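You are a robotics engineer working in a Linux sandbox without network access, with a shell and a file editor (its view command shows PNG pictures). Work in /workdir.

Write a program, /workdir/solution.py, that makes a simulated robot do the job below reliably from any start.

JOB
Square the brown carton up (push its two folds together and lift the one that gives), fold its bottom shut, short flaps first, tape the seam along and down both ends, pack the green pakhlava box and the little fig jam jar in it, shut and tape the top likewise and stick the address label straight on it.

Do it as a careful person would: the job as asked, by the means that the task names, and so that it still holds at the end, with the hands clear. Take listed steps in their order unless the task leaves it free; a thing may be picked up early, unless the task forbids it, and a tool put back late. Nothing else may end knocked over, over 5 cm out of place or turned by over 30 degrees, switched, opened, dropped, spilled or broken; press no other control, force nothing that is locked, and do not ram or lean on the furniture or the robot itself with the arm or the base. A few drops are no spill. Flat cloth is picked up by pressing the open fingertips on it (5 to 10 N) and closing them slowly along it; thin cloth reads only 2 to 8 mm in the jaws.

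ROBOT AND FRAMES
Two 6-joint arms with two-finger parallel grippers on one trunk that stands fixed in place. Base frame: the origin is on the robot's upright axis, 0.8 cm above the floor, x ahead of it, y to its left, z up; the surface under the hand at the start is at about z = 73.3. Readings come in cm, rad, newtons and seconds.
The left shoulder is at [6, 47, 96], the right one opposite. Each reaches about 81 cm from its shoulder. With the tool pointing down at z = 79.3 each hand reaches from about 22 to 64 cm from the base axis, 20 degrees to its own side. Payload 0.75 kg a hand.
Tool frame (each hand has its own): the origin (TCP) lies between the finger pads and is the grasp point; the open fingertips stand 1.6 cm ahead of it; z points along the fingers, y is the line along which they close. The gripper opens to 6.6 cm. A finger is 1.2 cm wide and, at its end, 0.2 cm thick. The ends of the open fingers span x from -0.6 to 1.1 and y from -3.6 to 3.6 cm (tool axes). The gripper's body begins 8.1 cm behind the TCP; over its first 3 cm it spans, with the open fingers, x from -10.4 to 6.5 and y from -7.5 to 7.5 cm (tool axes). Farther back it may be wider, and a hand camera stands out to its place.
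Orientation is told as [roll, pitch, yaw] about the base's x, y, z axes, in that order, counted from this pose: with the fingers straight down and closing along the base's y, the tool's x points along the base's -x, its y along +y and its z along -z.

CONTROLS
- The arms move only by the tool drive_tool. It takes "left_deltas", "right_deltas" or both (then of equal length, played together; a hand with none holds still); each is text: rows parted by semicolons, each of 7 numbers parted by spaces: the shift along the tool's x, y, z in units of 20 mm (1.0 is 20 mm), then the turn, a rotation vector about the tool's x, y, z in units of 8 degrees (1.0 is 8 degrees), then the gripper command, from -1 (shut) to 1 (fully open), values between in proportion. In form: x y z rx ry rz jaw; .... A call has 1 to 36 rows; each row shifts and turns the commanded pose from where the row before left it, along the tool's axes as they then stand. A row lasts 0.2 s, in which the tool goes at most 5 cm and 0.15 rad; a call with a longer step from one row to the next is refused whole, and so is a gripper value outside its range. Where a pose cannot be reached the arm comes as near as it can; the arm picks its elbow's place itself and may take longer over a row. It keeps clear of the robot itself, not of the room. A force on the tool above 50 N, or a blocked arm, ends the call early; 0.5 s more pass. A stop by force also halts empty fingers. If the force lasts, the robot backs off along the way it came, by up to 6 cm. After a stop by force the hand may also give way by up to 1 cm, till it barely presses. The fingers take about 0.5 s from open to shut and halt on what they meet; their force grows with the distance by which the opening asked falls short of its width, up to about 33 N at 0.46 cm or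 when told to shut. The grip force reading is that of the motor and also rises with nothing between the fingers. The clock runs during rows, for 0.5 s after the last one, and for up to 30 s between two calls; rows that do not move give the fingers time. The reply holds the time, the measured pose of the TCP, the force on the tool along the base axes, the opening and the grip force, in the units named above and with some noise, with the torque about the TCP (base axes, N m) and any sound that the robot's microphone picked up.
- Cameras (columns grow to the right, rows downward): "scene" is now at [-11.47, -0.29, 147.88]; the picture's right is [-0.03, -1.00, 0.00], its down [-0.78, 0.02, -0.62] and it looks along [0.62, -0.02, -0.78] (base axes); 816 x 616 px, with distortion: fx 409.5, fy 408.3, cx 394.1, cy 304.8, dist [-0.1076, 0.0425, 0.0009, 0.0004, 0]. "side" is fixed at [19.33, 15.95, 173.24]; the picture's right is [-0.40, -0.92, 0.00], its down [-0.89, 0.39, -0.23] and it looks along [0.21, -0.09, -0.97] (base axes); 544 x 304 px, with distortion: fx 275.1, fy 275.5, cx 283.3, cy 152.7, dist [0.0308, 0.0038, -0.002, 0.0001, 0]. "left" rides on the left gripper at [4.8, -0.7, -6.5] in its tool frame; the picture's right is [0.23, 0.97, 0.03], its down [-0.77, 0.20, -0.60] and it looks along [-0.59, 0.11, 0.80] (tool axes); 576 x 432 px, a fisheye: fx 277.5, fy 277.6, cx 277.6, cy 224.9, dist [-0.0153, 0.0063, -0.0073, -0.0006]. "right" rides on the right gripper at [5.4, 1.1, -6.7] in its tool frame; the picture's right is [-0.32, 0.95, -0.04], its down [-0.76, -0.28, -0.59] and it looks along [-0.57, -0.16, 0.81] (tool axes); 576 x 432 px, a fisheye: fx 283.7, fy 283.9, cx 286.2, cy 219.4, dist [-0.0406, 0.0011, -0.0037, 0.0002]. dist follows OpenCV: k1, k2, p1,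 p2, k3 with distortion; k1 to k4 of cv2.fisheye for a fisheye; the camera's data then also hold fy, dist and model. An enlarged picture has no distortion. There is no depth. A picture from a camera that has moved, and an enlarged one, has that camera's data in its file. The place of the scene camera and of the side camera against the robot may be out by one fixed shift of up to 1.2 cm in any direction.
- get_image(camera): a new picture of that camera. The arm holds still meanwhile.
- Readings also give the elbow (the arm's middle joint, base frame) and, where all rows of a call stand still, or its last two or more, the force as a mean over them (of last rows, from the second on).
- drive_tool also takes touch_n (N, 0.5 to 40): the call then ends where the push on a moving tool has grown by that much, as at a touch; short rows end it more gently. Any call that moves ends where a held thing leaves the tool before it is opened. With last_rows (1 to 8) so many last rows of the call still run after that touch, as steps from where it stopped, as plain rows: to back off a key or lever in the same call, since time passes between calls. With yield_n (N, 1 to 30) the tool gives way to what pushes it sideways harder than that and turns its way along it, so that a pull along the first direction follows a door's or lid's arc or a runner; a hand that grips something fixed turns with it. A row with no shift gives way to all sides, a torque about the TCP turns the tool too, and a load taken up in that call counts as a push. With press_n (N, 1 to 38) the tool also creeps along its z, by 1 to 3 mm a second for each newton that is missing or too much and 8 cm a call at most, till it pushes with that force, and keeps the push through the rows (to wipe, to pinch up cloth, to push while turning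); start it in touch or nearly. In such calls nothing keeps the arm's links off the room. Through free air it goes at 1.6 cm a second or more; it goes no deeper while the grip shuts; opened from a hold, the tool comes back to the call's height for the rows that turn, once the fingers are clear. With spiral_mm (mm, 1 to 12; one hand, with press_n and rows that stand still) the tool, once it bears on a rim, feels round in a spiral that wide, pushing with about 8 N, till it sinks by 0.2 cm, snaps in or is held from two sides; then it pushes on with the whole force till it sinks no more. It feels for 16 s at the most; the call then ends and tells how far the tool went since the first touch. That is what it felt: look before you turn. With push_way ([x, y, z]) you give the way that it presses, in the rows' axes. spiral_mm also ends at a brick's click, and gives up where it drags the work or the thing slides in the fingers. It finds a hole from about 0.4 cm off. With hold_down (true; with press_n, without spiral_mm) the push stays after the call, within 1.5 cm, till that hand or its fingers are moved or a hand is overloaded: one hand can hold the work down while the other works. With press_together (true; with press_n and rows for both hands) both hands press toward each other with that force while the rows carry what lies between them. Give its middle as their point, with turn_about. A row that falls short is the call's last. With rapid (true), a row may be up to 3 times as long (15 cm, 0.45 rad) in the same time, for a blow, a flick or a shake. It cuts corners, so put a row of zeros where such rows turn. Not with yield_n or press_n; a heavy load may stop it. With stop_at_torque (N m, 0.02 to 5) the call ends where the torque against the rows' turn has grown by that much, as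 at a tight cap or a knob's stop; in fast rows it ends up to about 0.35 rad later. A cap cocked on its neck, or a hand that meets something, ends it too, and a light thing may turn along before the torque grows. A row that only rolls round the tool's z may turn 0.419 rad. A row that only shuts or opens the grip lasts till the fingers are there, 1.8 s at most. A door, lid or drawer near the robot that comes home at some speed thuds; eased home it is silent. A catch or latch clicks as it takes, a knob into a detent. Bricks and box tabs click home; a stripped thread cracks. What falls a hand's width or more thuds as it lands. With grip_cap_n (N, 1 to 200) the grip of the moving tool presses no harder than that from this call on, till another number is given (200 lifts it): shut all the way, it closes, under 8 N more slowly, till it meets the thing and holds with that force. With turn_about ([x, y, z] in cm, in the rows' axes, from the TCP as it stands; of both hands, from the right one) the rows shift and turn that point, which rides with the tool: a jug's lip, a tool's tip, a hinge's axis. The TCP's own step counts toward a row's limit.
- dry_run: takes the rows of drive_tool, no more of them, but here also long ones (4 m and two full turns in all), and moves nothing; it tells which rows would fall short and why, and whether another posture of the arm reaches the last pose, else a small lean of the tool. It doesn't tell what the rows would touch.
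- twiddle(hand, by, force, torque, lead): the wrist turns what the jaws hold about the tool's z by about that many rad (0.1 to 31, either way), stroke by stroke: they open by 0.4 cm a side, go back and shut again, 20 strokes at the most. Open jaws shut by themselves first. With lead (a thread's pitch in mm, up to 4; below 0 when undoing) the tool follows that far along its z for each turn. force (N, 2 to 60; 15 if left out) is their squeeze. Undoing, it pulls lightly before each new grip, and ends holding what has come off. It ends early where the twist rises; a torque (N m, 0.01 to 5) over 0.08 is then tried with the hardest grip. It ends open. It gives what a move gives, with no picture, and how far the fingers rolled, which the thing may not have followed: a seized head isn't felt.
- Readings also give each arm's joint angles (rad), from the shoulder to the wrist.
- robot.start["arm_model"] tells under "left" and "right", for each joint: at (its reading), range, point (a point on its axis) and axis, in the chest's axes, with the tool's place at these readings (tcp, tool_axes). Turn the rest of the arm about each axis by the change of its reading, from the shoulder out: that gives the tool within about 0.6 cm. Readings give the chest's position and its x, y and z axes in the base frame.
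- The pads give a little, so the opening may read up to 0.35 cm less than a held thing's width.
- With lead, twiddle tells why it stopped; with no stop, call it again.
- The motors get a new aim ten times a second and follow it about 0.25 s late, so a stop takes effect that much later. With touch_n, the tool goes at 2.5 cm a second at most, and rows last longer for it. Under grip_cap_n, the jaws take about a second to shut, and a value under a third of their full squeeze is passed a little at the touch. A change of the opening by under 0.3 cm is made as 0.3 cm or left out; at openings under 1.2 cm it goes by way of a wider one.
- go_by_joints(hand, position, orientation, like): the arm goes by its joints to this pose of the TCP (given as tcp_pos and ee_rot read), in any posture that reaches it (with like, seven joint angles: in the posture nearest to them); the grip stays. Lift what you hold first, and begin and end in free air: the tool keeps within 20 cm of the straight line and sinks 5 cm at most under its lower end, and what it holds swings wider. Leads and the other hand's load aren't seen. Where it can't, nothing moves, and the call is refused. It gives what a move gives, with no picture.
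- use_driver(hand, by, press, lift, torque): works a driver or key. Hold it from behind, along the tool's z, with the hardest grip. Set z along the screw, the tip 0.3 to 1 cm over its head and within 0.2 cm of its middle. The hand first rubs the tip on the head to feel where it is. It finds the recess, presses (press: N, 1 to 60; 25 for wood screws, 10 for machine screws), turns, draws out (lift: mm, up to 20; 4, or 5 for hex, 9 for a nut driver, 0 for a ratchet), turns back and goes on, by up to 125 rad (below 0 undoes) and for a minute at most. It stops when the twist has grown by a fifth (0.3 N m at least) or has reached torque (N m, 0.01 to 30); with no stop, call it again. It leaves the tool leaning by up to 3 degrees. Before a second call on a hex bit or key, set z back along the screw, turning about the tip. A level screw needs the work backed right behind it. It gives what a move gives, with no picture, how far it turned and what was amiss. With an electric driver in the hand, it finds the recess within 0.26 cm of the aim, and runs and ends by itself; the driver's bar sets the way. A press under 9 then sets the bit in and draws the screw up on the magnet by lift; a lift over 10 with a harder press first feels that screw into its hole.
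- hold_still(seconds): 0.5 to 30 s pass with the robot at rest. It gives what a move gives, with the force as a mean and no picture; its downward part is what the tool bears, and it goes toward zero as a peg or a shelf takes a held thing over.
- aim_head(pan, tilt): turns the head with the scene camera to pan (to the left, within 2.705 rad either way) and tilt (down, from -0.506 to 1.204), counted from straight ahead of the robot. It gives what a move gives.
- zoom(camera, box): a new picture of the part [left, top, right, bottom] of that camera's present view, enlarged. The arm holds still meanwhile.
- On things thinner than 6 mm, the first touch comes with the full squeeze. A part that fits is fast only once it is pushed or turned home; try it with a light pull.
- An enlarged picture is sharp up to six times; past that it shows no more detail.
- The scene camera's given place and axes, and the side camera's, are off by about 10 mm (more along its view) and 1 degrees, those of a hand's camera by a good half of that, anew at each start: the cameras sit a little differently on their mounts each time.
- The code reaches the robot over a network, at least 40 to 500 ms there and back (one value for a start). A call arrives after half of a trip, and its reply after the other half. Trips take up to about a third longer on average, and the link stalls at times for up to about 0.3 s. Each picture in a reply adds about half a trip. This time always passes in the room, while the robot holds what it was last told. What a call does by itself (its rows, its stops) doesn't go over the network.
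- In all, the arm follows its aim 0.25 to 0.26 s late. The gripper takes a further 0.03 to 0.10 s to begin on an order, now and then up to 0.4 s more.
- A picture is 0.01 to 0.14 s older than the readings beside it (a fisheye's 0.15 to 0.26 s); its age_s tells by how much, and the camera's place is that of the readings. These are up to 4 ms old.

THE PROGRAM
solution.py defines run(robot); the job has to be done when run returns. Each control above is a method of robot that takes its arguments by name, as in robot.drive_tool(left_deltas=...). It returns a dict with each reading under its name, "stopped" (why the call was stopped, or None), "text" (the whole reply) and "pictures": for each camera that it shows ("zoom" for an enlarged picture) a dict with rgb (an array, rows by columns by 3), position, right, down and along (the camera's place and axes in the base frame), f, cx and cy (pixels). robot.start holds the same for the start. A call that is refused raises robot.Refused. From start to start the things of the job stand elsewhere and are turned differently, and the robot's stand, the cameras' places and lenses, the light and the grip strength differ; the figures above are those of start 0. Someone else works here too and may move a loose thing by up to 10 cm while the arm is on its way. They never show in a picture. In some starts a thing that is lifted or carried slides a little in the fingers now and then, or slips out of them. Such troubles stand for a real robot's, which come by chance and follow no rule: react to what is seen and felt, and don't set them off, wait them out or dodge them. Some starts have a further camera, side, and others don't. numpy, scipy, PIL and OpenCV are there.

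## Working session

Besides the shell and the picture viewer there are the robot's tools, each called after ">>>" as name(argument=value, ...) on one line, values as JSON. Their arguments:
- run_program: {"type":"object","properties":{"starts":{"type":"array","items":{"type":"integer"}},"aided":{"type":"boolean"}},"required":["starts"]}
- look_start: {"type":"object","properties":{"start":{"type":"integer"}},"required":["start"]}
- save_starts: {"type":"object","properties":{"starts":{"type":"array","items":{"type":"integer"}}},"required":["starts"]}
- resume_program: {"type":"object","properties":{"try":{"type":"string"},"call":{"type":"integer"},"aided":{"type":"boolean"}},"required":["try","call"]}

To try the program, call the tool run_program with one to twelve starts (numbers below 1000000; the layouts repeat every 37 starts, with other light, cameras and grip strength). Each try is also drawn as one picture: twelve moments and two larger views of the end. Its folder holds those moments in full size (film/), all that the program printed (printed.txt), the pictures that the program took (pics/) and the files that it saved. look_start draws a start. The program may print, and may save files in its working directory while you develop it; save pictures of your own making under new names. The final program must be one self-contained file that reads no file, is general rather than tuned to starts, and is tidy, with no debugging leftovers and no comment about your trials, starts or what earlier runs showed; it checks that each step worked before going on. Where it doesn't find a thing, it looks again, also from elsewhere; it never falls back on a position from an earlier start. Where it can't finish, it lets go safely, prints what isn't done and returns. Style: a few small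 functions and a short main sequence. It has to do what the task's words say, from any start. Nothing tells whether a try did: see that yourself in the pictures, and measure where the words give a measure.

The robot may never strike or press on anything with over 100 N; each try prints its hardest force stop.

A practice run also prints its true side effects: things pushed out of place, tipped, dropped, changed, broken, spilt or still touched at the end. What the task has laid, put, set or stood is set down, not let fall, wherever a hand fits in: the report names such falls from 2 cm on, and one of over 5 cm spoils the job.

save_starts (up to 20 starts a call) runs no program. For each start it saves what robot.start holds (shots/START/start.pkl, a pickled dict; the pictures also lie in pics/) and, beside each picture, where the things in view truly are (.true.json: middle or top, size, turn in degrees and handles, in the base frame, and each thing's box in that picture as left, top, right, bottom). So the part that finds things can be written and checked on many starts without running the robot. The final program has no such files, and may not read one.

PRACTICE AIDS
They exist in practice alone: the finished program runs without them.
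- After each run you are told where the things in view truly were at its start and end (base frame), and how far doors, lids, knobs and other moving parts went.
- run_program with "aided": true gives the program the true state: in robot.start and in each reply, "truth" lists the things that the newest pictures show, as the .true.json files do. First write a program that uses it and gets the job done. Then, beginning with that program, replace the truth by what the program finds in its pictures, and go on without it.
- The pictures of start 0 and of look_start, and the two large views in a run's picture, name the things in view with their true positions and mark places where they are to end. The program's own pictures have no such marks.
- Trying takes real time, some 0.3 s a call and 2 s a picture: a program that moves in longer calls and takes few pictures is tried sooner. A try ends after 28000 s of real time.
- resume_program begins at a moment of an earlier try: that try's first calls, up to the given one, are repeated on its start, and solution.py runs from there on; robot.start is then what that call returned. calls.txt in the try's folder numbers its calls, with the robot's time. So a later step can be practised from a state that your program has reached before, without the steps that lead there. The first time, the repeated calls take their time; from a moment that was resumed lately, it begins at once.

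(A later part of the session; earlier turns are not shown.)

```bash
cd /workdir && wc -l src/*.py && cat src/e_steps.py
```

```text
  189 src/a_geometry.py
  241 src/b_arms.py
   86 src/c_things.py
  302 src/d_vision.py
  667 src/e_steps.py
  134 src/z_dev.py
 1619 total
# ------------------------------------------------------------------ where the hands go, in the things' own frames
# k is 1 for the left hand or the far side and -1 for the right hand or the near side.

DOWN = np.array([0, 0, -1])
AJAR = 3.5
SHOWN_POSES = [(20, 11, 106, 120, 5, 20), (18, 7, 112, 95, 45, 10), (25, 5, 107, 40, 0, 70), (31, 8, 93, 20, 0, 25),
               (41, 14, 89, 90, 30, 15), (39, 7, 89, 100, 50, 45), (32, 6, 89, 105, 55, 20), (27, 11, 91, 145, 65, 25)]
GUN_GRIP = aim(-3.2, -1.8, 1, 0, 75, 180)
LABEL_SEAT = spot(0, 2.6, CARD, -90)
SEATS = {BOX: shift(-3.5, 0, 2 * CARD), JAR: shift(7, 0, 2 * CARD)}


def inward(k, x, y, z, dip):
    return aim(x, y, z, 90 - 90 * k, dip)


def padded_tip(k, x, y, z, dip):
    """The lower fingertip of an open hand, which meets the work with its pad and so does not slip."""
    return aim(x, y, z, 90 - 90 * k, dip, -90 * k) @ shift(y=-k * AJAR / 2)


def above(poses, height):
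    """The poses, led by one that much over the first."""
    poses = np.reshape(poses, (-1, 4, 4))
    return np.concatenate([shift(z=height) @ poses[:1], poses])


def pair(frame, poses_of, jaw=None):
    return {hand: Way(frame @ poses_of(k), jaw) for hand, k in SIDES.items()}


def at_fold(k, x, z, dip=None):
    """The left hand meets its fold with the upper corner of its fingertips, the right one with a pad."""
    dip = 66 + 4 * k if dip is None else dip
    return aim(x, 0, z, 0, dip) @ shift(0.5) if k > 0 else padded_tip(k, x, 0, z, dip)


def on_tube(k, angle):
    """A hand on top of the lying carton, whose end walls lean at that angle."""
    return inward(k, SHORT * cos(angle) - 8 * k - 0.7, 0, SHORT * sin(angle) + 1.1, 47)


def at_end_wall(k, yaw, turned, gap=0):
    """Shut fingertips on an end wall; only a nearly level hand touches it with its pads."""
    return aim(-k * (END + gap), 0, 0, 90 - 90 * k - np.clip(yaw + 77, -17, 17), 11, k * (45 - turned))


def at_short_flap(k, angle):
    return padded_tip(k, k * (6 * sin(angle) - END), -1.5 * k, 6 * cos(angle) - 0.2, 52)


def at_long_flap(k, angle):
    return inward(k, -5.5 - k / 2, k * (SIDE + 0.2 - 5.8 * sin(angle)), 0.6 + 5.8 * cos(angle), 50)


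def inside_long_flap(k, angle):
    return inward(k, -4.5, k * (SHORT / 2 - 0.2 - 5.8 * sin(angle)), 5.8 * cos(angle), 54)


def pinching_long_flap(k, angle, back=0):
    return shift(0, k * SHORT / 2) @ spin(X, k * np.asarray(angle)) @ aim(-7.8, k * CARD / 2, 4.8, 0, 22) @ shift(z=-np.asarray(back))


def on_short_flaps(y):
    """The way of the open right hand down to where it has a finger on each short flap."""
    return shift([-0.5, -5.8, -5.8], y, [11.5, 4.8, -1]) @ spin(X, 11) @ aim(0, 0, 0, 180, 67, 90) @ shift(y=-3.6)


ON_SEAM, BESIDE_SEAM = aim(-7, 0, 0.6, 0, 44), aim(-7, 6.2, 0.7, -50, 40)
# The roller's way, from the rim: x, z, the gun's forward lean, and the push along x and z.
TAPE_START = [(17, 2, -15, 0, 0), (14.8, -4.1, -32, 0, 0), (12.6, -4.1, -32, -4, 0)]
TAPE_UP = [(12.6, -4.1, -32, -7, 0)] * 2 + [(12.6, -1.2, -32, -7, 0)]
TAPE_ON = [(12.6, -0.2, -32, -6.5, 0), (12.2, 1, -30, -5, -1), (10.5, 1.3, -24, -2, -8), (4, 1.3, -15, -2, -8)]
TAPE_ALONG = [(3, 1.3, -13, -2, -8), (-9.5, 1.3, 24, -2, -8), (-11, 0.3, 30, -2, -5), (-14.2, -0.3, 35, -1, -3),
              (-14, -1.7, 38, 0, 0), (-12.6, -1.7, 40, 4.5, -1)]
TAPE_DOWN = [(-12.6, -2, 40, 6, -1), (-12.6, -3.7, 39, 6, -1)]
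TAPE_CUT = [(-12.6, -3.8, 14, 5, 0), (-12.6, -3.8, 6, 6, 0), (-12.6, -3.8, -2, 7, 0), (-22, -2, -15, 0, 0), (-25, 0, -28, 0, 0)]
TAPE_OFF = [(-15.5, -3, 0, 0, 0), (-15.5, 6, -20, 0, 0), (0, 8, -10, 0, 0)]


def gun_at(stations):
    x, z, lean = np.transpose(stations)[:3]
    return shift(x, 0, z) @ spin(X, 90) @ spin(Z, lean - 60) @ inv(ROLLER)


def item_grip(name, size):
    return aim(0.3, 0, size[Z] - 1.7, 0, 87) if name == BOX else aim(0.5, 0, size[Z] - 1.7, 0, 63)


# ------------------------------------------------------------------ choosing among places


def room(hand, frames, poses, blocks=(), jaw=0):
    """For each frame, the least reach or clearance that the hand has to spare at the poses in it."""
    poses = frames[:, None] @ poses
    reach = postures(hand, poses)[1].max(0)
    return (np.minimum(reach, clearance(balls_at(poses, hand_balls(jaw)), blocks)) if blocks else reach).min(1)


def roomiest(*rooms):
    return np.exp(-np.array(rooms)).sum(0).argmin()


def tumbling(hand, frames):
    """For each of the carton's frames, the hand's lowest poses in turning it over."""
    return frames[:, None] @ shift(z=SIDE - 0.5) @ at_end_wall(SIDES[hand], yaw_of(frames)[:, None], *grid((0, 90), (0, 2.5)))


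def tumbling_room(hand, frames, blocks):
    return room(hand, shift()[None], tumbling(hand, frames), [PLATFORM, *blocks])


def best_drift(job):
    """How far the carton should slide to the right as it opens, for both hands to get at it afterward."""
    drifts, blocks = np.arange(0, 13), job.blocks(*job.things)
    tubes = job.flat @ shift(drifts - SHORT / 2)
    return drifts[roomiest(*(tumbling_room(hand, tubes, blocks) for hand in HANDS), 7 - drifts / 4,
                           room(LEFT, tubes, [*at_fold(1, -END, 1, np.array([70, 47])), on_tube(1, 90)], blocks))]


def choose_spots(job):
    """Finds where the carton can stand so that both hands manage every step, and where to pack it."""
    x, y, yaw, nearer = grid(np.arange(34, 47, 1.5), np.arange(-24, -3, 2), np.arange(-68, -49, 3), np.arange(0, 15, 2))
    spots, items = spot(x, y, job.table, yaw), job.blocks(BOX, JAR, LABEL)
    packs = spots @ shift(-nearer)
    rooms = [place(inv(job.edge) @ spots)[:, X] - 7, place(inv(job.edge) @ packs)[:, X] - 3]
    for stance in (BOTTOM_UP, TOP_UP):
        rims = spots @ shift(z=MIDDLE_HEIGHT[stance] + WALL / 2)
        rooms += [room(LEFT, rims, [BESIDE_SEAM, shift(z=4) @ at_long_flap(1, 10), at_short_flap(1, 110)]),
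                  room(RIGHT, rims, [shift(z=1) @ at_short_flap(-1, -20), at_long_flap(-1, 20)]) + 1,
                  room(RIGHT, rims, gun_at(TAPE_ALONG[3:]) @ GUN_GRIP) - 3, room(RIGHT, rims, gun_at(TAPE_DOWN) @ GUN_GRIP, [PLATFORM])]
    outline = np.array([(a * END, b * SIDE, 3, 0) for a, b in zip(*grid((-1, -0.5, 0.5, 1), (-1, -0.5, 0, 0.5, 1)))])
    rooms += [tumbling_room(LEFT, spots, items), tumbling_room(RIGHT, spots, []),
              tumbling_room(RIGHT, spots, job.blocks(GUN)) + 3, clearance(balls_at(spots, outline), job.blocks(GUN)),
              clearance(balls_at(packs, outline), [PLATFORM, *items]), 7 - nearer / 3,
              room(LEFT, packs, [SEATS[name] @ item_grip(name, job.things[name].size) for name in (BOX, JAR)])]
    best = roomiest(*rooms)
    job.work_spot, job.pack_spot = spots[best], packs[best]


# ------------------------------------------------------------------ the steps


def rise(job, height, *hands, back=0):
    job.arms.glide({hand: Way(shift(z=height) @ job.arms[hand].at @ shift(z=-back)) for hand in hands or HANDS}, speed=10)


def close_in(job, name, ways_for):
    """Takes the hands to the start of their ways at a thing, following it if it has been moved meanwhile."""
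    frame = find(job, name)
    for _ in range(4):
        ways = ways_for(frame)
        job.travel(ways)
        before, reached, frame = frame, [arm.joints for arm in job.arms.values()], find(job, name)
        change = difference(frame, before)
        if norm(change[:3]) < 1.2 and norm(change[3:]) < 6:
            if not np.allclose(reached, [arm.joints for arm in job.arms.values()]):
                job.travel(ways)
            return {hand: way._replace(poses=frame @ inv(before) @ way.poses) for hand, way in ways.items()}
    raise Trouble(f"the {name} does not stay in its place")


def calibrate(job):
    """Finds from pictures of the fingertips how the camera truly sits and what the joints' readings are out by."""
    def unpack(errors):
        camera, *zeros = np.split(errors * np.array([1.5] * 6 + [1, 0.15, 0.15, 2.5, 2.5, 2.5] * 2), 3)
        return moved(np.eye(4), camera), dict(zip(HANDS, zeros))

    def misses(errors):
        mount, zeros = unpack(errors)
        pixels = np.ravel([project(picture._replace(frame=picture.frame @ mount), place(links(hand, joints + zeros[hand])[2] @ shift(*tip))) - pixel
                           for picture, hand, joints, tip, pixel in sightings])
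        return np.concatenate([pixels / (16 + pixels ** 2) ** 0.25, errors])

    sightings = []
    for x, y, z, bearing, dip, roll in SHOWN_POSES:
        job.travel(pair(shift(0, 4 * (job.failures % 3) - 10), lambda k: aim(x, k * y, z, -k * bearing, dip, k * roll), WIDE_OPEN))
        for hand, arm in job.arms.items():
            picture = look(job, place(arm.at), 14)
            sightings += [(picture, hand, arm.measured, *seen) for seen in see_fingertips(picture, arm, 170)]
    fit = least_squares(misses, np.zeros(18))
    if (abs(fit.fun[:-18]) < 2).sum() < 32:
        raise Trouble("the fingertips were not seen well enough")
    job.mount, zeros = unpack(fit.x)
    for hand, arm in job.arms.items():
        arm.zeros = zeros[hand]


def get_ready(job):
    job.arms.call("aim_head", pan=-0.1, tilt=0.9)
    job.lens = job.robot.get_image(camera="scene")["pictures"]["scene"]
    job.limits = [Block(shift(), (300, 300, job.table + 10)), Block(shift(90), (62, 300, 115))]
    job.park()
    calibrate(job)


def feel_table(job):
    """Lowers the left hand beside the flat carton until the table holds it up."""
    beside = job.carton @ at_fold(1, -FOLD - 2, 0.35)
    job.travel({LEFT: Way(above(beside, 8), 0)})
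    for height in np.arange(2, -3, -0.6):
        job.arms.move(LEFT, shift(z=height) @ beside, push=6 * DOWN, speed=4)
        reached = place(job.arms[LEFT].at - beside)[Z]
        if reached > height:
            job.table += reached
            return rise(job, 8, LEFT)
    raise Trouble("the table is not to be felt")


def survey(job):
    """Finds the table and the things on it, and plans where to work."""
    job.park()
    find_table(job)
    job.carton = spot(45, -10, job.table, -80)
    for name, y, yaw in ((BOX, 25, 0), (JAR, 25, 0), (LABEL, 25, -90), (GUN, -45, 0)):  # where to begin looking
        job.things[name] = Block(spot(45, y, job.table, yaw), np.array(SIZES[name]))
        find(job, name, 0.12)
    behind = shift(*place(find(job, CARTON))) @ shift(23, 12)
    job.limits = [Block(behind @ spin(Y, 35) @ shift(15), (30, 56, 34))]  # the leaflet leans there
    feel_table(job)
    job.park()
    for name in (CARTON, *SIZES):
        find(job, name, 0.08)
    choose_spots(job)


def open_carton(job):
    """Pushes the flat carton's folds together and lifts the one that gives, until the walls stand upright."""
    def contact(hand):
        return place(inv(flat) @ arms[hand].at @ (shift(-0.5) if hand == LEFT else shift(y=-arms[hand].opening / 2)))

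    def open_to(angles, forces, speed):
        foot = floor[LEFT][X] + np.interp(angles, [62, 66], [0, drift])
        diagonal = np.column_stack([LONG + SHORT * cos(angles), np.zeros(len(angles)), SHORT * sin(angles)])
        push = diagonal @ flat[:3, :3].T * (forces / norm(diagonal, axis=1))[:, None]
        left = at_fold(1, foot, floor[LEFT][Z] + np.interp(angles, [60, 62, 90], [0, 0.6, 0.8]), np.interp(angles, [66, 90], [70, 47]))
        right = at_fold(-1, foot + diagonal[:, X], floor[RIGHT][Z] + CARD + hover + diagonal[:, Z], np.interp(angles, [25, 60], [62, 50]))
        arms.glide({LEFT: Way(flat @ left, np.interp(angles, [60, 64], [0, 3]), push * (0.9, 0.9, 0) + np.outer(np.less(angles, 60), 5 * DOWN)),
                    RIGHT: Way(flat @ shift(z=trim) @ right, AJAR, np.outer(np.interp(angles, [78, 88], [0, 16]), DOWN) - push)}, speed)
        return norm(contact(RIGHT) - contact(LEFT))

    arms, trim, hover = job.arms, 0, (0, 0.15, -0.15, 0.3, 0)[job.failures]
    ways = close_in(job, CARTON, lambda _: {
        hand: Way(job.flat @ at_fold(k, -k * (FOLD + 1), [8, 1.2, 0.2 + 0.15 * k]), AJAR * (k < 0), np.outer([0, 0, 6], DOWN))
        for hand, k in SIDES.items()})
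    arms.glide(ways, speed=4)
    flat, drift = job.flat, best_drift(job) + 1
    floor = {hand: contact(hand) for hand in HANDS}
    arms.move(RIGHT, flat @ at_fold(-1, [FOLD + 1, floor[LEFT][X] + 2 * FOLD], floor[RIGHT][Z] + 0.8 + hover), speed=3)
    if job.angle < 9:
        for force in (7, 15):
            open_to([2, 2], [force - 4, force], 3)
            trim -= 0.7 * (place(arms[RIGHT].at - arms[RIGHT].pose)[Z] + trim)
        squeezed, opened = open_to([7], [15], 1.5), open_to([15, 25], [15, 15], 3)
        if not 0.35 < squeezed - opened < 1.8 or opened < 34.5:
            open_to([2], [8], 6)
            raise Trouble("the carton did not open")
    else:
        open_to([min(job.angle, 55) - 2] * 2, [0, np.interp(job.angle, [25, 50], [14, 5])], 4)
    angles = np.array([angle for angle in (30, 37, 45, 52, 60, 62, 66, 78, 89) if angle > min(job.angle, 55)])
    open_to(angles, np.interp(angles, [30, 37, 45, 62], [12, 8, 6, 3]), 6)
    job.carton, job.angle = flat @ shift(contact(LEFT)[X] + END), 90


def bend_past_square(job):
    """The left hand holds the carton up while the right one moves from the fold onto it, to lean it the other way."""
    arms, tube = job.arms, job.carton
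    arms.move(LEFT, tube @ [*at_fold(1, [-END - 1, -END - 4], [1, 19], 47), *above(on_tube(1, 90), 3)],
              push=np.outer([0, 0, 0, 14], DOWN), speed=12)
    arms.move(RIGHT, [arms[RIGHT].at @ shift(z=-4), *tube @ above(on_tube(-1, 90), 3)], push=np.outer([0, 0, 14], DOWN))
    rise(job, 0, LEFT, back=9)
    arms.move(RIGHT, tube @ on_tube(-1, [100, 112, 124, 135]), push=np.outer([14, 12, 9, 6], DOWN), speed=6)
    arms.wait(15)
    arms.move(RIGHT, tube @ on_tube(-1, [124, 112, 100, 90]), speed=4)
    rise(job, 0, RIGHT, back=8)


def square_up(job):
    find(job, CARTON)
    if job.angle < 76:
        open_carton(job)
        bend_past_square(job)
        find(job, CARTON)
    if job.angle < 76:
        raise Trouble("the carton did not stay square")


def tumble(job, quarters):
    """Lifts the carton by its end walls, turns it over by a quarter, or not at all, and sets it down on the work spot."""
    def clamp(frames, turned, gap, force):
        return {hand: Way(frames @ shift(0, -k * skew * sin(turned), -k * skew * cos(turned))
                          @ at_end_wall(k, yaw_of(frames), turned + rolled[hand], gap), 0, k * force * frames[..., :3, X])
                for hand, k in SIDES.items()}

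    def best_roll(hand):
        rolls, ends = np.arange(-15, 46, 15), np.array([job.carton @ shift(*before), goal])
        poses = ends @ at_end_wall(SIDES[hand], yaw_of(ends), rolls[:, None] + turned[[0, -1]], 2.5)
        return rolls[roomiest(room(hand, shift()[None], poses, [PLATFORM, *job.blocks(*job.things)]), 3 - abs(rolls) / 30)]

    arms = job.arms
< truncated lines 309-337 >
...tch_back(job):
    """Carries the carton back to the work spot if it has been moved off it."""
    offset = difference(find(job, CARTON), job.work_spot)
    if norm(offset[:3]) > 5.5 or norm(offset[3:]) > 16:
        tumble(job, 0)


def fold_short_flaps(job):
    """Both hands push at once, so that the carton stays put, and a little off the middle, which keeps it square."""
    arms = job.arms
    fetch_back(job)
    close_in(job, CARTON, lambda _: pair(job.rim, lambda k: above(at_short_flap(k, np.array([-25, 50, 110])), 4), AJAR))
    rim = job.rim
    arms.glide(pair(rim, lambda k: [shift(z=1) @ at_short_flap(k, -20), at_short_flap(k, -5)]))
    arms.insist(pair(rim, lambda k: at_short_flap(k, np.array([12, 30, 50, 70, 90, 112, 112]))))
    arms.wait(6)
    arms.glide(pair(rim, lambda k: [at_short_flap(k, 85), at_short_flap(k, 50), shift(-3 * k, 0, 7) @ at_short_flap(k, 45)]))
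    confirm_flaps(job, SHORT_FLAPS, 70)


def crease_long_flap(job, k):
    """The left hand turns a long flap in by its edge; for the first, the right hand holds the short flaps down."""
    def to_flap(_):
        ways = {LEFT: Way(job.rim @ pinching_long_flap(k, [rest, rest, 35, 75], [6, 0, 0, 0]), 5)}
        return {RIGHT: Way(job.rim @ on_short_flaps(np.interp(rest, [-15, 0], [0, 1.2])), WIDE_OPEN), **ways} if k > 0 else ways

    def let_go(angle):
        arms.move(LEFT, rim @ pinching_long_flap(k, angle, [0, 0, 0, 7]), [0, 2, 2, 2])

    arms, index = job.arms, 2 if k > 0 else 3
    rest = job.upper_flaps[index]
    if job.failures and k > 0:
        fold_short_flaps(job)
    ways, rim = close_in(job, CARTON, to_flap), job.rim
    if k > 0:
        arms.glide({RIGHT: ways[RIGHT]}, speed=7)
    arms.move(LEFT, ways[LEFT].poses[:2])
    arms.grip(LEFT, 0)
    arms.move(LEFT, rim @ pinching_long_flap(k, np.linspace(rest, 35, 6)), speed=4)
    jammed = norm(difference(arms[LEFT].pose, arms[LEFT].at)[3:]) > 4
    if jammed:
        let_go(rest)
    if k > 0:
        arms.move(RIGHT, ways[RIGHT].poses[1::-1])
    if jammed:
        raise Trouble("a long flap jammed on the short ones")
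    arms.move(LEFT, rim @ pinching_long_flap(k, [45, 55, 65, 75]), speed=4)
    arms.wait(4)
    arms.move(LEFT, rim @ pinching_long_flap(k, 60))
    let_go(45)
    job.angle, job.upper_flaps[SHORT_FLAPS] = 90, 88
    confirm_flaps(job, index, 40)


def shut_long_flaps(job):
    """Presses both long flaps flat at once."""
    arms = job.arms
    close_in(job, CARTON, lambda _: pair(job.rim, lambda k: above(at_long_flap(k, np.array([15, 90])), 3), 0))
    rim = job.rim
    arms.glide(pair(rim, lambda k: at_long_flap(k, 20)))
    arms.insist(pair(rim, lambda k: at_long_flap(k, np.array([45, 60, 75, 88, 88]))))
    arms.wait(6)
    gap = max(place(arm.at - rim)[Z] for arm in arms.values())
    arms.glide(pair(rim, lambda k: [at_long_flap(k, 55), inward(k, -5.5 - 2.5 * k, 3 * k, 8, 50)]), speed=7)
    job.upper_flaps[LONG_FLAPS] = 52
    arms.move(RIGHT, rim @ inward(-1, END + 3, 0, 12, 50), speed=17)
    if gap > 2.5:
        raise Trouble("the long flaps did not go flat")


def take_gun(job):
    arms = job.arms
    if not arms[RIGHT].load.name:
        ways = close_in(job, GUN, lambda gun: {RIGHT: Way(gun @ GUN_GRIP @ shift(z=[-9, 0]), 5.5)})
        job.gun_home = job.gun_home or job.things[GUN]
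        arms.glide(ways, speed=7)
        if not 1.5 < arms.grip(RIGHT, 0) < 3:
            raise Trouble("the fingers missed the tape gun's handle")
        arms[RIGHT].load = Load(GUN, job.things.pop(GUN), GUN_GRIP, 0.55, GUN_BALLS, ROLLER)
        job.travel({RIGHT: Way(moved(arms[RIGHT].pose, [0, 0, 19, 0, -55, 0]))})  # held flat, it would droop in the fingers


def set_down(job, hand, frame):
    """Puts what the hand holds back on the table."""
    arms, load = job.arms, job.arms[hand].load
    poses = above(shift(z=0.2) @ frame @ (GUN_GRIP if load.name == GUN else load.grip), 10)
    job.travel({hand: Way(poses)})
    arms.move(hand, poses)
    arms[hand].load, job.things[load.name] = NO_LOAD, load.thing._replace(frame=frame)
    arms.grip(hand, min(arms[hand].opening + 2.8, WIDE_OPEN))
    rise(job, 0, hand, back=10)


def lay_gun(job, frame):
    take_gun(job)
    set_down(job, RIGHT, frame)
    offset = difference(find(job, GUN), frame)
    if norm(offset[:3]) > 3 or norm(offset[3:]) > 18:
        raise Trouble("the tape gun did not come to lie in its place")


def make_room(job):
    """Lays the tape gun aside if it is in the right hand's way."""
    def spare(aside):
        return clearance(balls, [part._replace(frame=shift(y=-aside) @ gun @ part.frame) for part in GUN_PARTS]).min()

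    gun = job.things.get(GUN, job.gun_home).frame
    poses = [*job.carton @ at_fold(-1, [FOLD + 1.5, FOLD - 2], 0), *tumbling(RIGHT, job.work_spot[None])[0]]
    balls = balls_at(np.array(poses), hand_balls(AJAR))
    if spare(0) < 1:
        lay_gun(job, shift(y=-next((aside for aside in range(2, 15) if spare(aside) > 1.8), 15)) @ gun)


def lay_tape(job):
    """Up the right end wall, along the seam and down the left end wall, where the blade cuts it."""
    def roll(stations, speed=4):
        push = np.array(stations)[:, 3:] @ seam[:3, [X, Z]].T
        arms.glide({RIGHT: Way(seam @ gun_at(stations) @ arm.load.grip, push=push),
                    LEFT: Way([arms[LEFT].pose] * len(push), push=18 * DOWN - push * (0.5, 0.5, 0))}, speed)
        snaps.append("snap" in arms.report)
        return place(inv(seam) @ arm.at @ arm.nose)[[X, Z]] - stations[-1][:2]  # how far off the carton keeps the roller

    def to_seam(_):
        return {RIGHT: Way(job.rim @ gun_at(TAPE_START + TAPE_ON + TAPE_ALONG) @ arm.load.grip),
                LEFT: Way(job.rim @ above(ON_SEAM, 7), WIDE_OPEN)}

    arms, arm, snaps = job.arms, job.arms[RIGHT], []
    close_in(job, CARTON, to_seam)
    find_gun_in_hand(job)
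    job.travel(to_seam(job.carton))
    arms.move(LEFT, job.rim @ above(ON_SEAM, 6), push=np.outer([0, 18], DOWN), speed=6)
    seam = job.rim @ shift(y=(0, 0, 0.8, -0.8, 0)[job.failures])
    seam = seam @ shift(0.7 * roll(TAPE_START, 3)[0])
    roll(TAPE_UP, 3)
    seam = seam @ shift(z=roll(TAPE_ON)[1])
    arms.move(LEFT, job.rim @ [shift(-3, 0, 5) @ ON_SEAM, shift(z=4) @ BESIDE_SEAM, BESIDE_SEAM], [5, 2.5, 2.5], np.outer([0, 0, 18], DOWN))
    job.upper_flaps[:] = 90
    roll(TAPE_ALONG)
    roll(TAPE_DOWN, 1.5)
    in_one_piece = not any(snaps[2:])
    for station in TAPE_CUT:
        roll([station])
        if snaps[-1]:
            break
    roll(TAPE_OFF, 6)
    rise(job, 4, LEFT, back=5)
    return in_one_piece


def tape_seam(job):
    if not job.arms[RIGHT].load.name:
        fetch_back(job)
    take_gun(job)
    in_one_piece = lay_tape(job)
    attempt(job, lay_gun, (job.gun_home if job.stance == TOP_UP else job.arms[RIGHT].load.thing).frame)
    check_tape(job)
    if not in_one_piece:
        raise Trouble("the tape tore on the way")


def spread_long_flaps(job):
    """Bends the long top flaps outward to make way for the hand."""
    arms = job.arms
    arms.glide(close_in(job, CARTON, lambda _: pair(job.rim, lambda k: above(inside_long_flap(k, 20), 6), 0)))
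    arms.insist(pair(job.rim, lambda k: inside_long_flap(k, np.array([-10, -20, -30, -38]))))
    arms.wait(4)
    arms.glide(pair(job.rim, lambda k: above(inside_long_flap(k, 0), 6)[::-1]))
    job.upper_flaps[LONG_FLAPS] = -17
    job.park()


def slide_to(job, goal):
    """Pushes the carton along its length with the open fingers of one hand, which also turn it as wanted."""
    distance = place(inv(find(job, CARTON)) @ goal)[X]
    if abs(distance) > 1.5:
        hand, other = HANDS if distance > 0 else HANDS[::-1]
        k = SIDES[hand]
        poses = inward(k, -k * (END + np.array([3.4, 1.9, 0.4, 3.4])), 0, [14, 7, 7, 14], 46)
        job.park(other)
        close_in(job, CARTON, lambda carton: {hand: Way(carton @ poses, WIDE_OPEN)})
        end = goal @ shift(y=place(inv(goal) @ job.carton)[Y])
        job.arms.move(hand, np.array([job.carton, job.carton, end, end]) @ poses, speed=6)
        job.carton = end


def take_item(job, name):
    """One finger goes down beside the thing and feels up to it; then the hand rights itself and the other passes it."""
    def to_item(frame):
        width, grip = job.things[name].size[Y], item_grip(name, job.things[name].size)
        turn, side = grid((0, 180) if name == BOX else np.arange(0, 360, 15), (-1, 1))
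        finger = shift(y=side * WIDE_OPEN / 2)[:, None]
        gaps, tilts = np.array([1.2, 1.2, 0, 0, (WIDE_OPEN - width) / 2]), np.array([22, 22, 22, 0, 0])
        pivots = shift(0, side[:, None] * (width / 2 + gaps), place(grip)[Z] + np.array([3.7, 0, 0, 0, 0]))
        poses = frame @ spin(Z, turn)[:, None] @ pivots @ spin(X, -side[:, None] * tilts) @ shift(z=-place(grip)[Z]) @ inv(finger) @ grip
        others = [PLATFORM, *BODY, *job.blocks(CARTON, *set(job.things) - {name})]
        twist = abs(postures(LEFT, poses[:, -1])[0][0][:, [3, 5]]).sum(1)
        best = roomiest(*(room(LEFT, poses[:, i], shift(), others, WIDE_OPEN) for i in range(5)), 4 - twist / 40)
        return {LEFT: Way(poses[best], WIDE_OPEN)}

    arms = job.arms
    arms.glide(close_in(job, name, to_item), speed=5)
    size = job.things[name].size
    if abs(arms.grip(LEFT, 0, 6 if name == BOX else 20) - size[Y]) > 0.9:
        raise Trouble(f"the fingers missed the {name}")
    balls = np.array([(x * (size[X] - size[Y]) / 2, 0, size[Z] / 2, 3.3) for x in (-1, 0, 1)])
    arms[LEFT].load = Load(name, job.things.pop(name), item_grip(name, size), 0.15, balls)
    rise(job, 9, LEFT)


def put_in(job, name):
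    arms, thing = job.arms, job.arms[LEFT].load.thing
    lead = np.array([1, 1, 0.8, 0, 0]) * (2 if name == BOX else -1.5)
    poses = shift(lead, 0, [21, 14, 8, 4.5, 0]) @ SEATS[name] @ spin(Y, [-16, -11, -5, 0, 0]) @ item_grip(name, thing.size)
    ways = close_in(job, CARTON, lambda carton: {LEFT: Way(carton @ poses)})
    arms.glide(ways, speed=6)
    arms[LEFT].load, job.things[name] = NO_LOAD, thing
    arms.grip(LEFT, WIDE_OPEN)
    arms.move(LEFT, ways[LEFT].poses[::-1])


def pack(job, name):
    if not job.arms[LEFT].load.name and not (job.failures and is_packed(job, name)):
        take_item(job, name)
    if job.arms[LEFT].load.name:
        put_in(job, name)
    if not is_packed(job, name):
        raise Trouble(f"the {name} does not show in the carton")
    del job.things[name]


def take_label(job):
    """Pinches the label where it overhangs its feeder and draws it off."""
    def to_label(label):
        grips = aim(-2.2, -4.4, 0, np.arange(30, 61, 5), 22, -90)
        best = roomiest(room(LEFT, label @ grips, shift(z=[0, -4]), [PLATFORM, *BODY, *job.blocks(CARTON)], 3),
                        room(LEFT, label @ drawn[1] @ grips, shift(), BODY),
                        room(LEFT, job.rim @ LABEL_SEAT @ grips, shift()), np.linspace(5, 3, len(grips)))
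        back = shift(*-4 * grips[best, :2, Z])
        return {LEFT: Way(label @ above([back, shift()], 5) @ grips[best], 3)}

    arms, drawn = job.arms, shift(0, [-2.5, -5, -3], [0.8, 5, 14])
    ways = close_in(job, LABEL, to_label)
    label = job.things[LABEL]
    grip = inv(label.frame) @ ways[LEFT].poses[-1]
    arms.glide(ways, speed=6)
    arms.grip(LEFT, 0)
    arms[LEFT].load = Load(LABEL, label, grip, 0, np.array([(0, 0, 0, 4), (0, 3, -1, 4)]))
    arms.move(LEFT, label.frame @ drawn @ grip, speed=5)


def stick_label(job):
    """The left hand lays the label on; the right one presses it down at both ends."""
    arms, presser = job.arms, aim([2.5, 2.5, 2.5, -3.5, -3.5], 3, [5, 0.6, 3, 3, 0.6], 130, 65)
    if not arms[LEFT].load.name:
        take_label(job)
    seated = LABEL_SEAT @ arms[LEFT].load.grip
    close_in(job, CARTON, lambda _: {LEFT: Way(job.rim @ above(seated, 10)), RIGHT: Way(job.rim @ shift(13, 0, 4) @ presser[0], 3)})
    arms.move(LEFT, job.rim @ shift(z=[6, 0.4]) @ seated, speed=3)
    arms.move(RIGHT, job.rim @ presser[:2], push=np.outer([0, 6], DOWN))
    arms[LEFT].load = NO_LOAD
    arms.move(LEFT, job.rim @ shift(z=0.9) @ seated @ shift(z=[0, 0, 0, 0, -7]), 1.3, speed=3)
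    arms.move(RIGHT, job.rim @ presser[2:], push=np.outer([0, 0, 6], DOWN), speed=5)
    rise(job, 6, back=3)
    job.park()
    check_label(job, LABEL_SEAT)


# ------------------------------------------------------------------ the job


def back_off(job):
    """After a mishap: takes note of what has slipped out, and frees the hands from the work."""
    for hand, arm in job.arms.items():
        if arm.load.mass and arm.opening < 1:
            job.things[arm.load.name], arm.load = arm.load.thing, NO_LOAD
        if not arm.load.name and arm.opening > arm.jaw + 0.15:
            with suppress(Trouble):
                job.arms.grip(hand, min(arm.opening + 2, WIDE_OPEN))
    for hand in HANDS:
        with suppress(Trouble):
            rise(job, 5, hand, back=5)


def attempt(job, step, *arguments):
    """Does the step, and again where it goes wrong."""
    troubles = []
    for job.failures in range(5):
        try:
            return step(job, *arguments)
        except (Trouble, job.robot.Refused) as trouble:
            troubles.append(trouble)
            back_off(job)
    raise Trouble(troubles[0])


def give_up(job):
    """Puts back what the hands hold and takes them clear."""
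    for hand, arm in job.arms.items():
        with suppress(Trouble, job.robot.Refused):
            if arm.load.name:
                set_down(job, hand, arm.load.thing.frame)
            job.park(hand)


def shutting(end):
    return [(f"fold the {end}'s short flaps", fold_short_flaps),
            (f"crease the {end}'s far flap", crease_long_flap, 1),
            (f"crease the {end}'s near flap", crease_long_flap, -1),
            (f"press the {end} shut", shut_long_flaps),
            (f"tape the {end}", tape_seam)]


STEPS = [("match the camera to the arms", get_ready),
         ("find the things", survey),
         ("make room for the right hand", make_room),
         ("square the carton up", square_up),
         ("stand it bottom up", turn_to, BOTTOM_UP),
         *shutting("bottom"),
         ("lay it on its side", turn_to, TOP_NEAR),
         ("stand it upright", turn_to, TOP_UP),
         ("slide it toward the goods", lambda job: slide_to(job, job.pack_spot)),
         ("open it wide", spread_long_flaps),
         (f"pack the {BOX}", pack, BOX),
         (f"pack the {JAR}", pack, JAR),
         ("slide it back", lambda job: slide_to(job, job.work_spot)),
         *shutting("top"),
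         ("stick the label on", stick_label)]


def run(robot):
    job = Job(robot)
    for done, (_, *step) in enumerate(STEPS):
        try:
            attempt(job, *step)
        except Trouble as trouble:
            give_up(job)
            print(f"Stopped: {trouble}. Not done: {'; '.join(name for name, *_ in STEPS[done:])}.")
            return
    print("The carton is packed, taped at both ends and labelled.")
```

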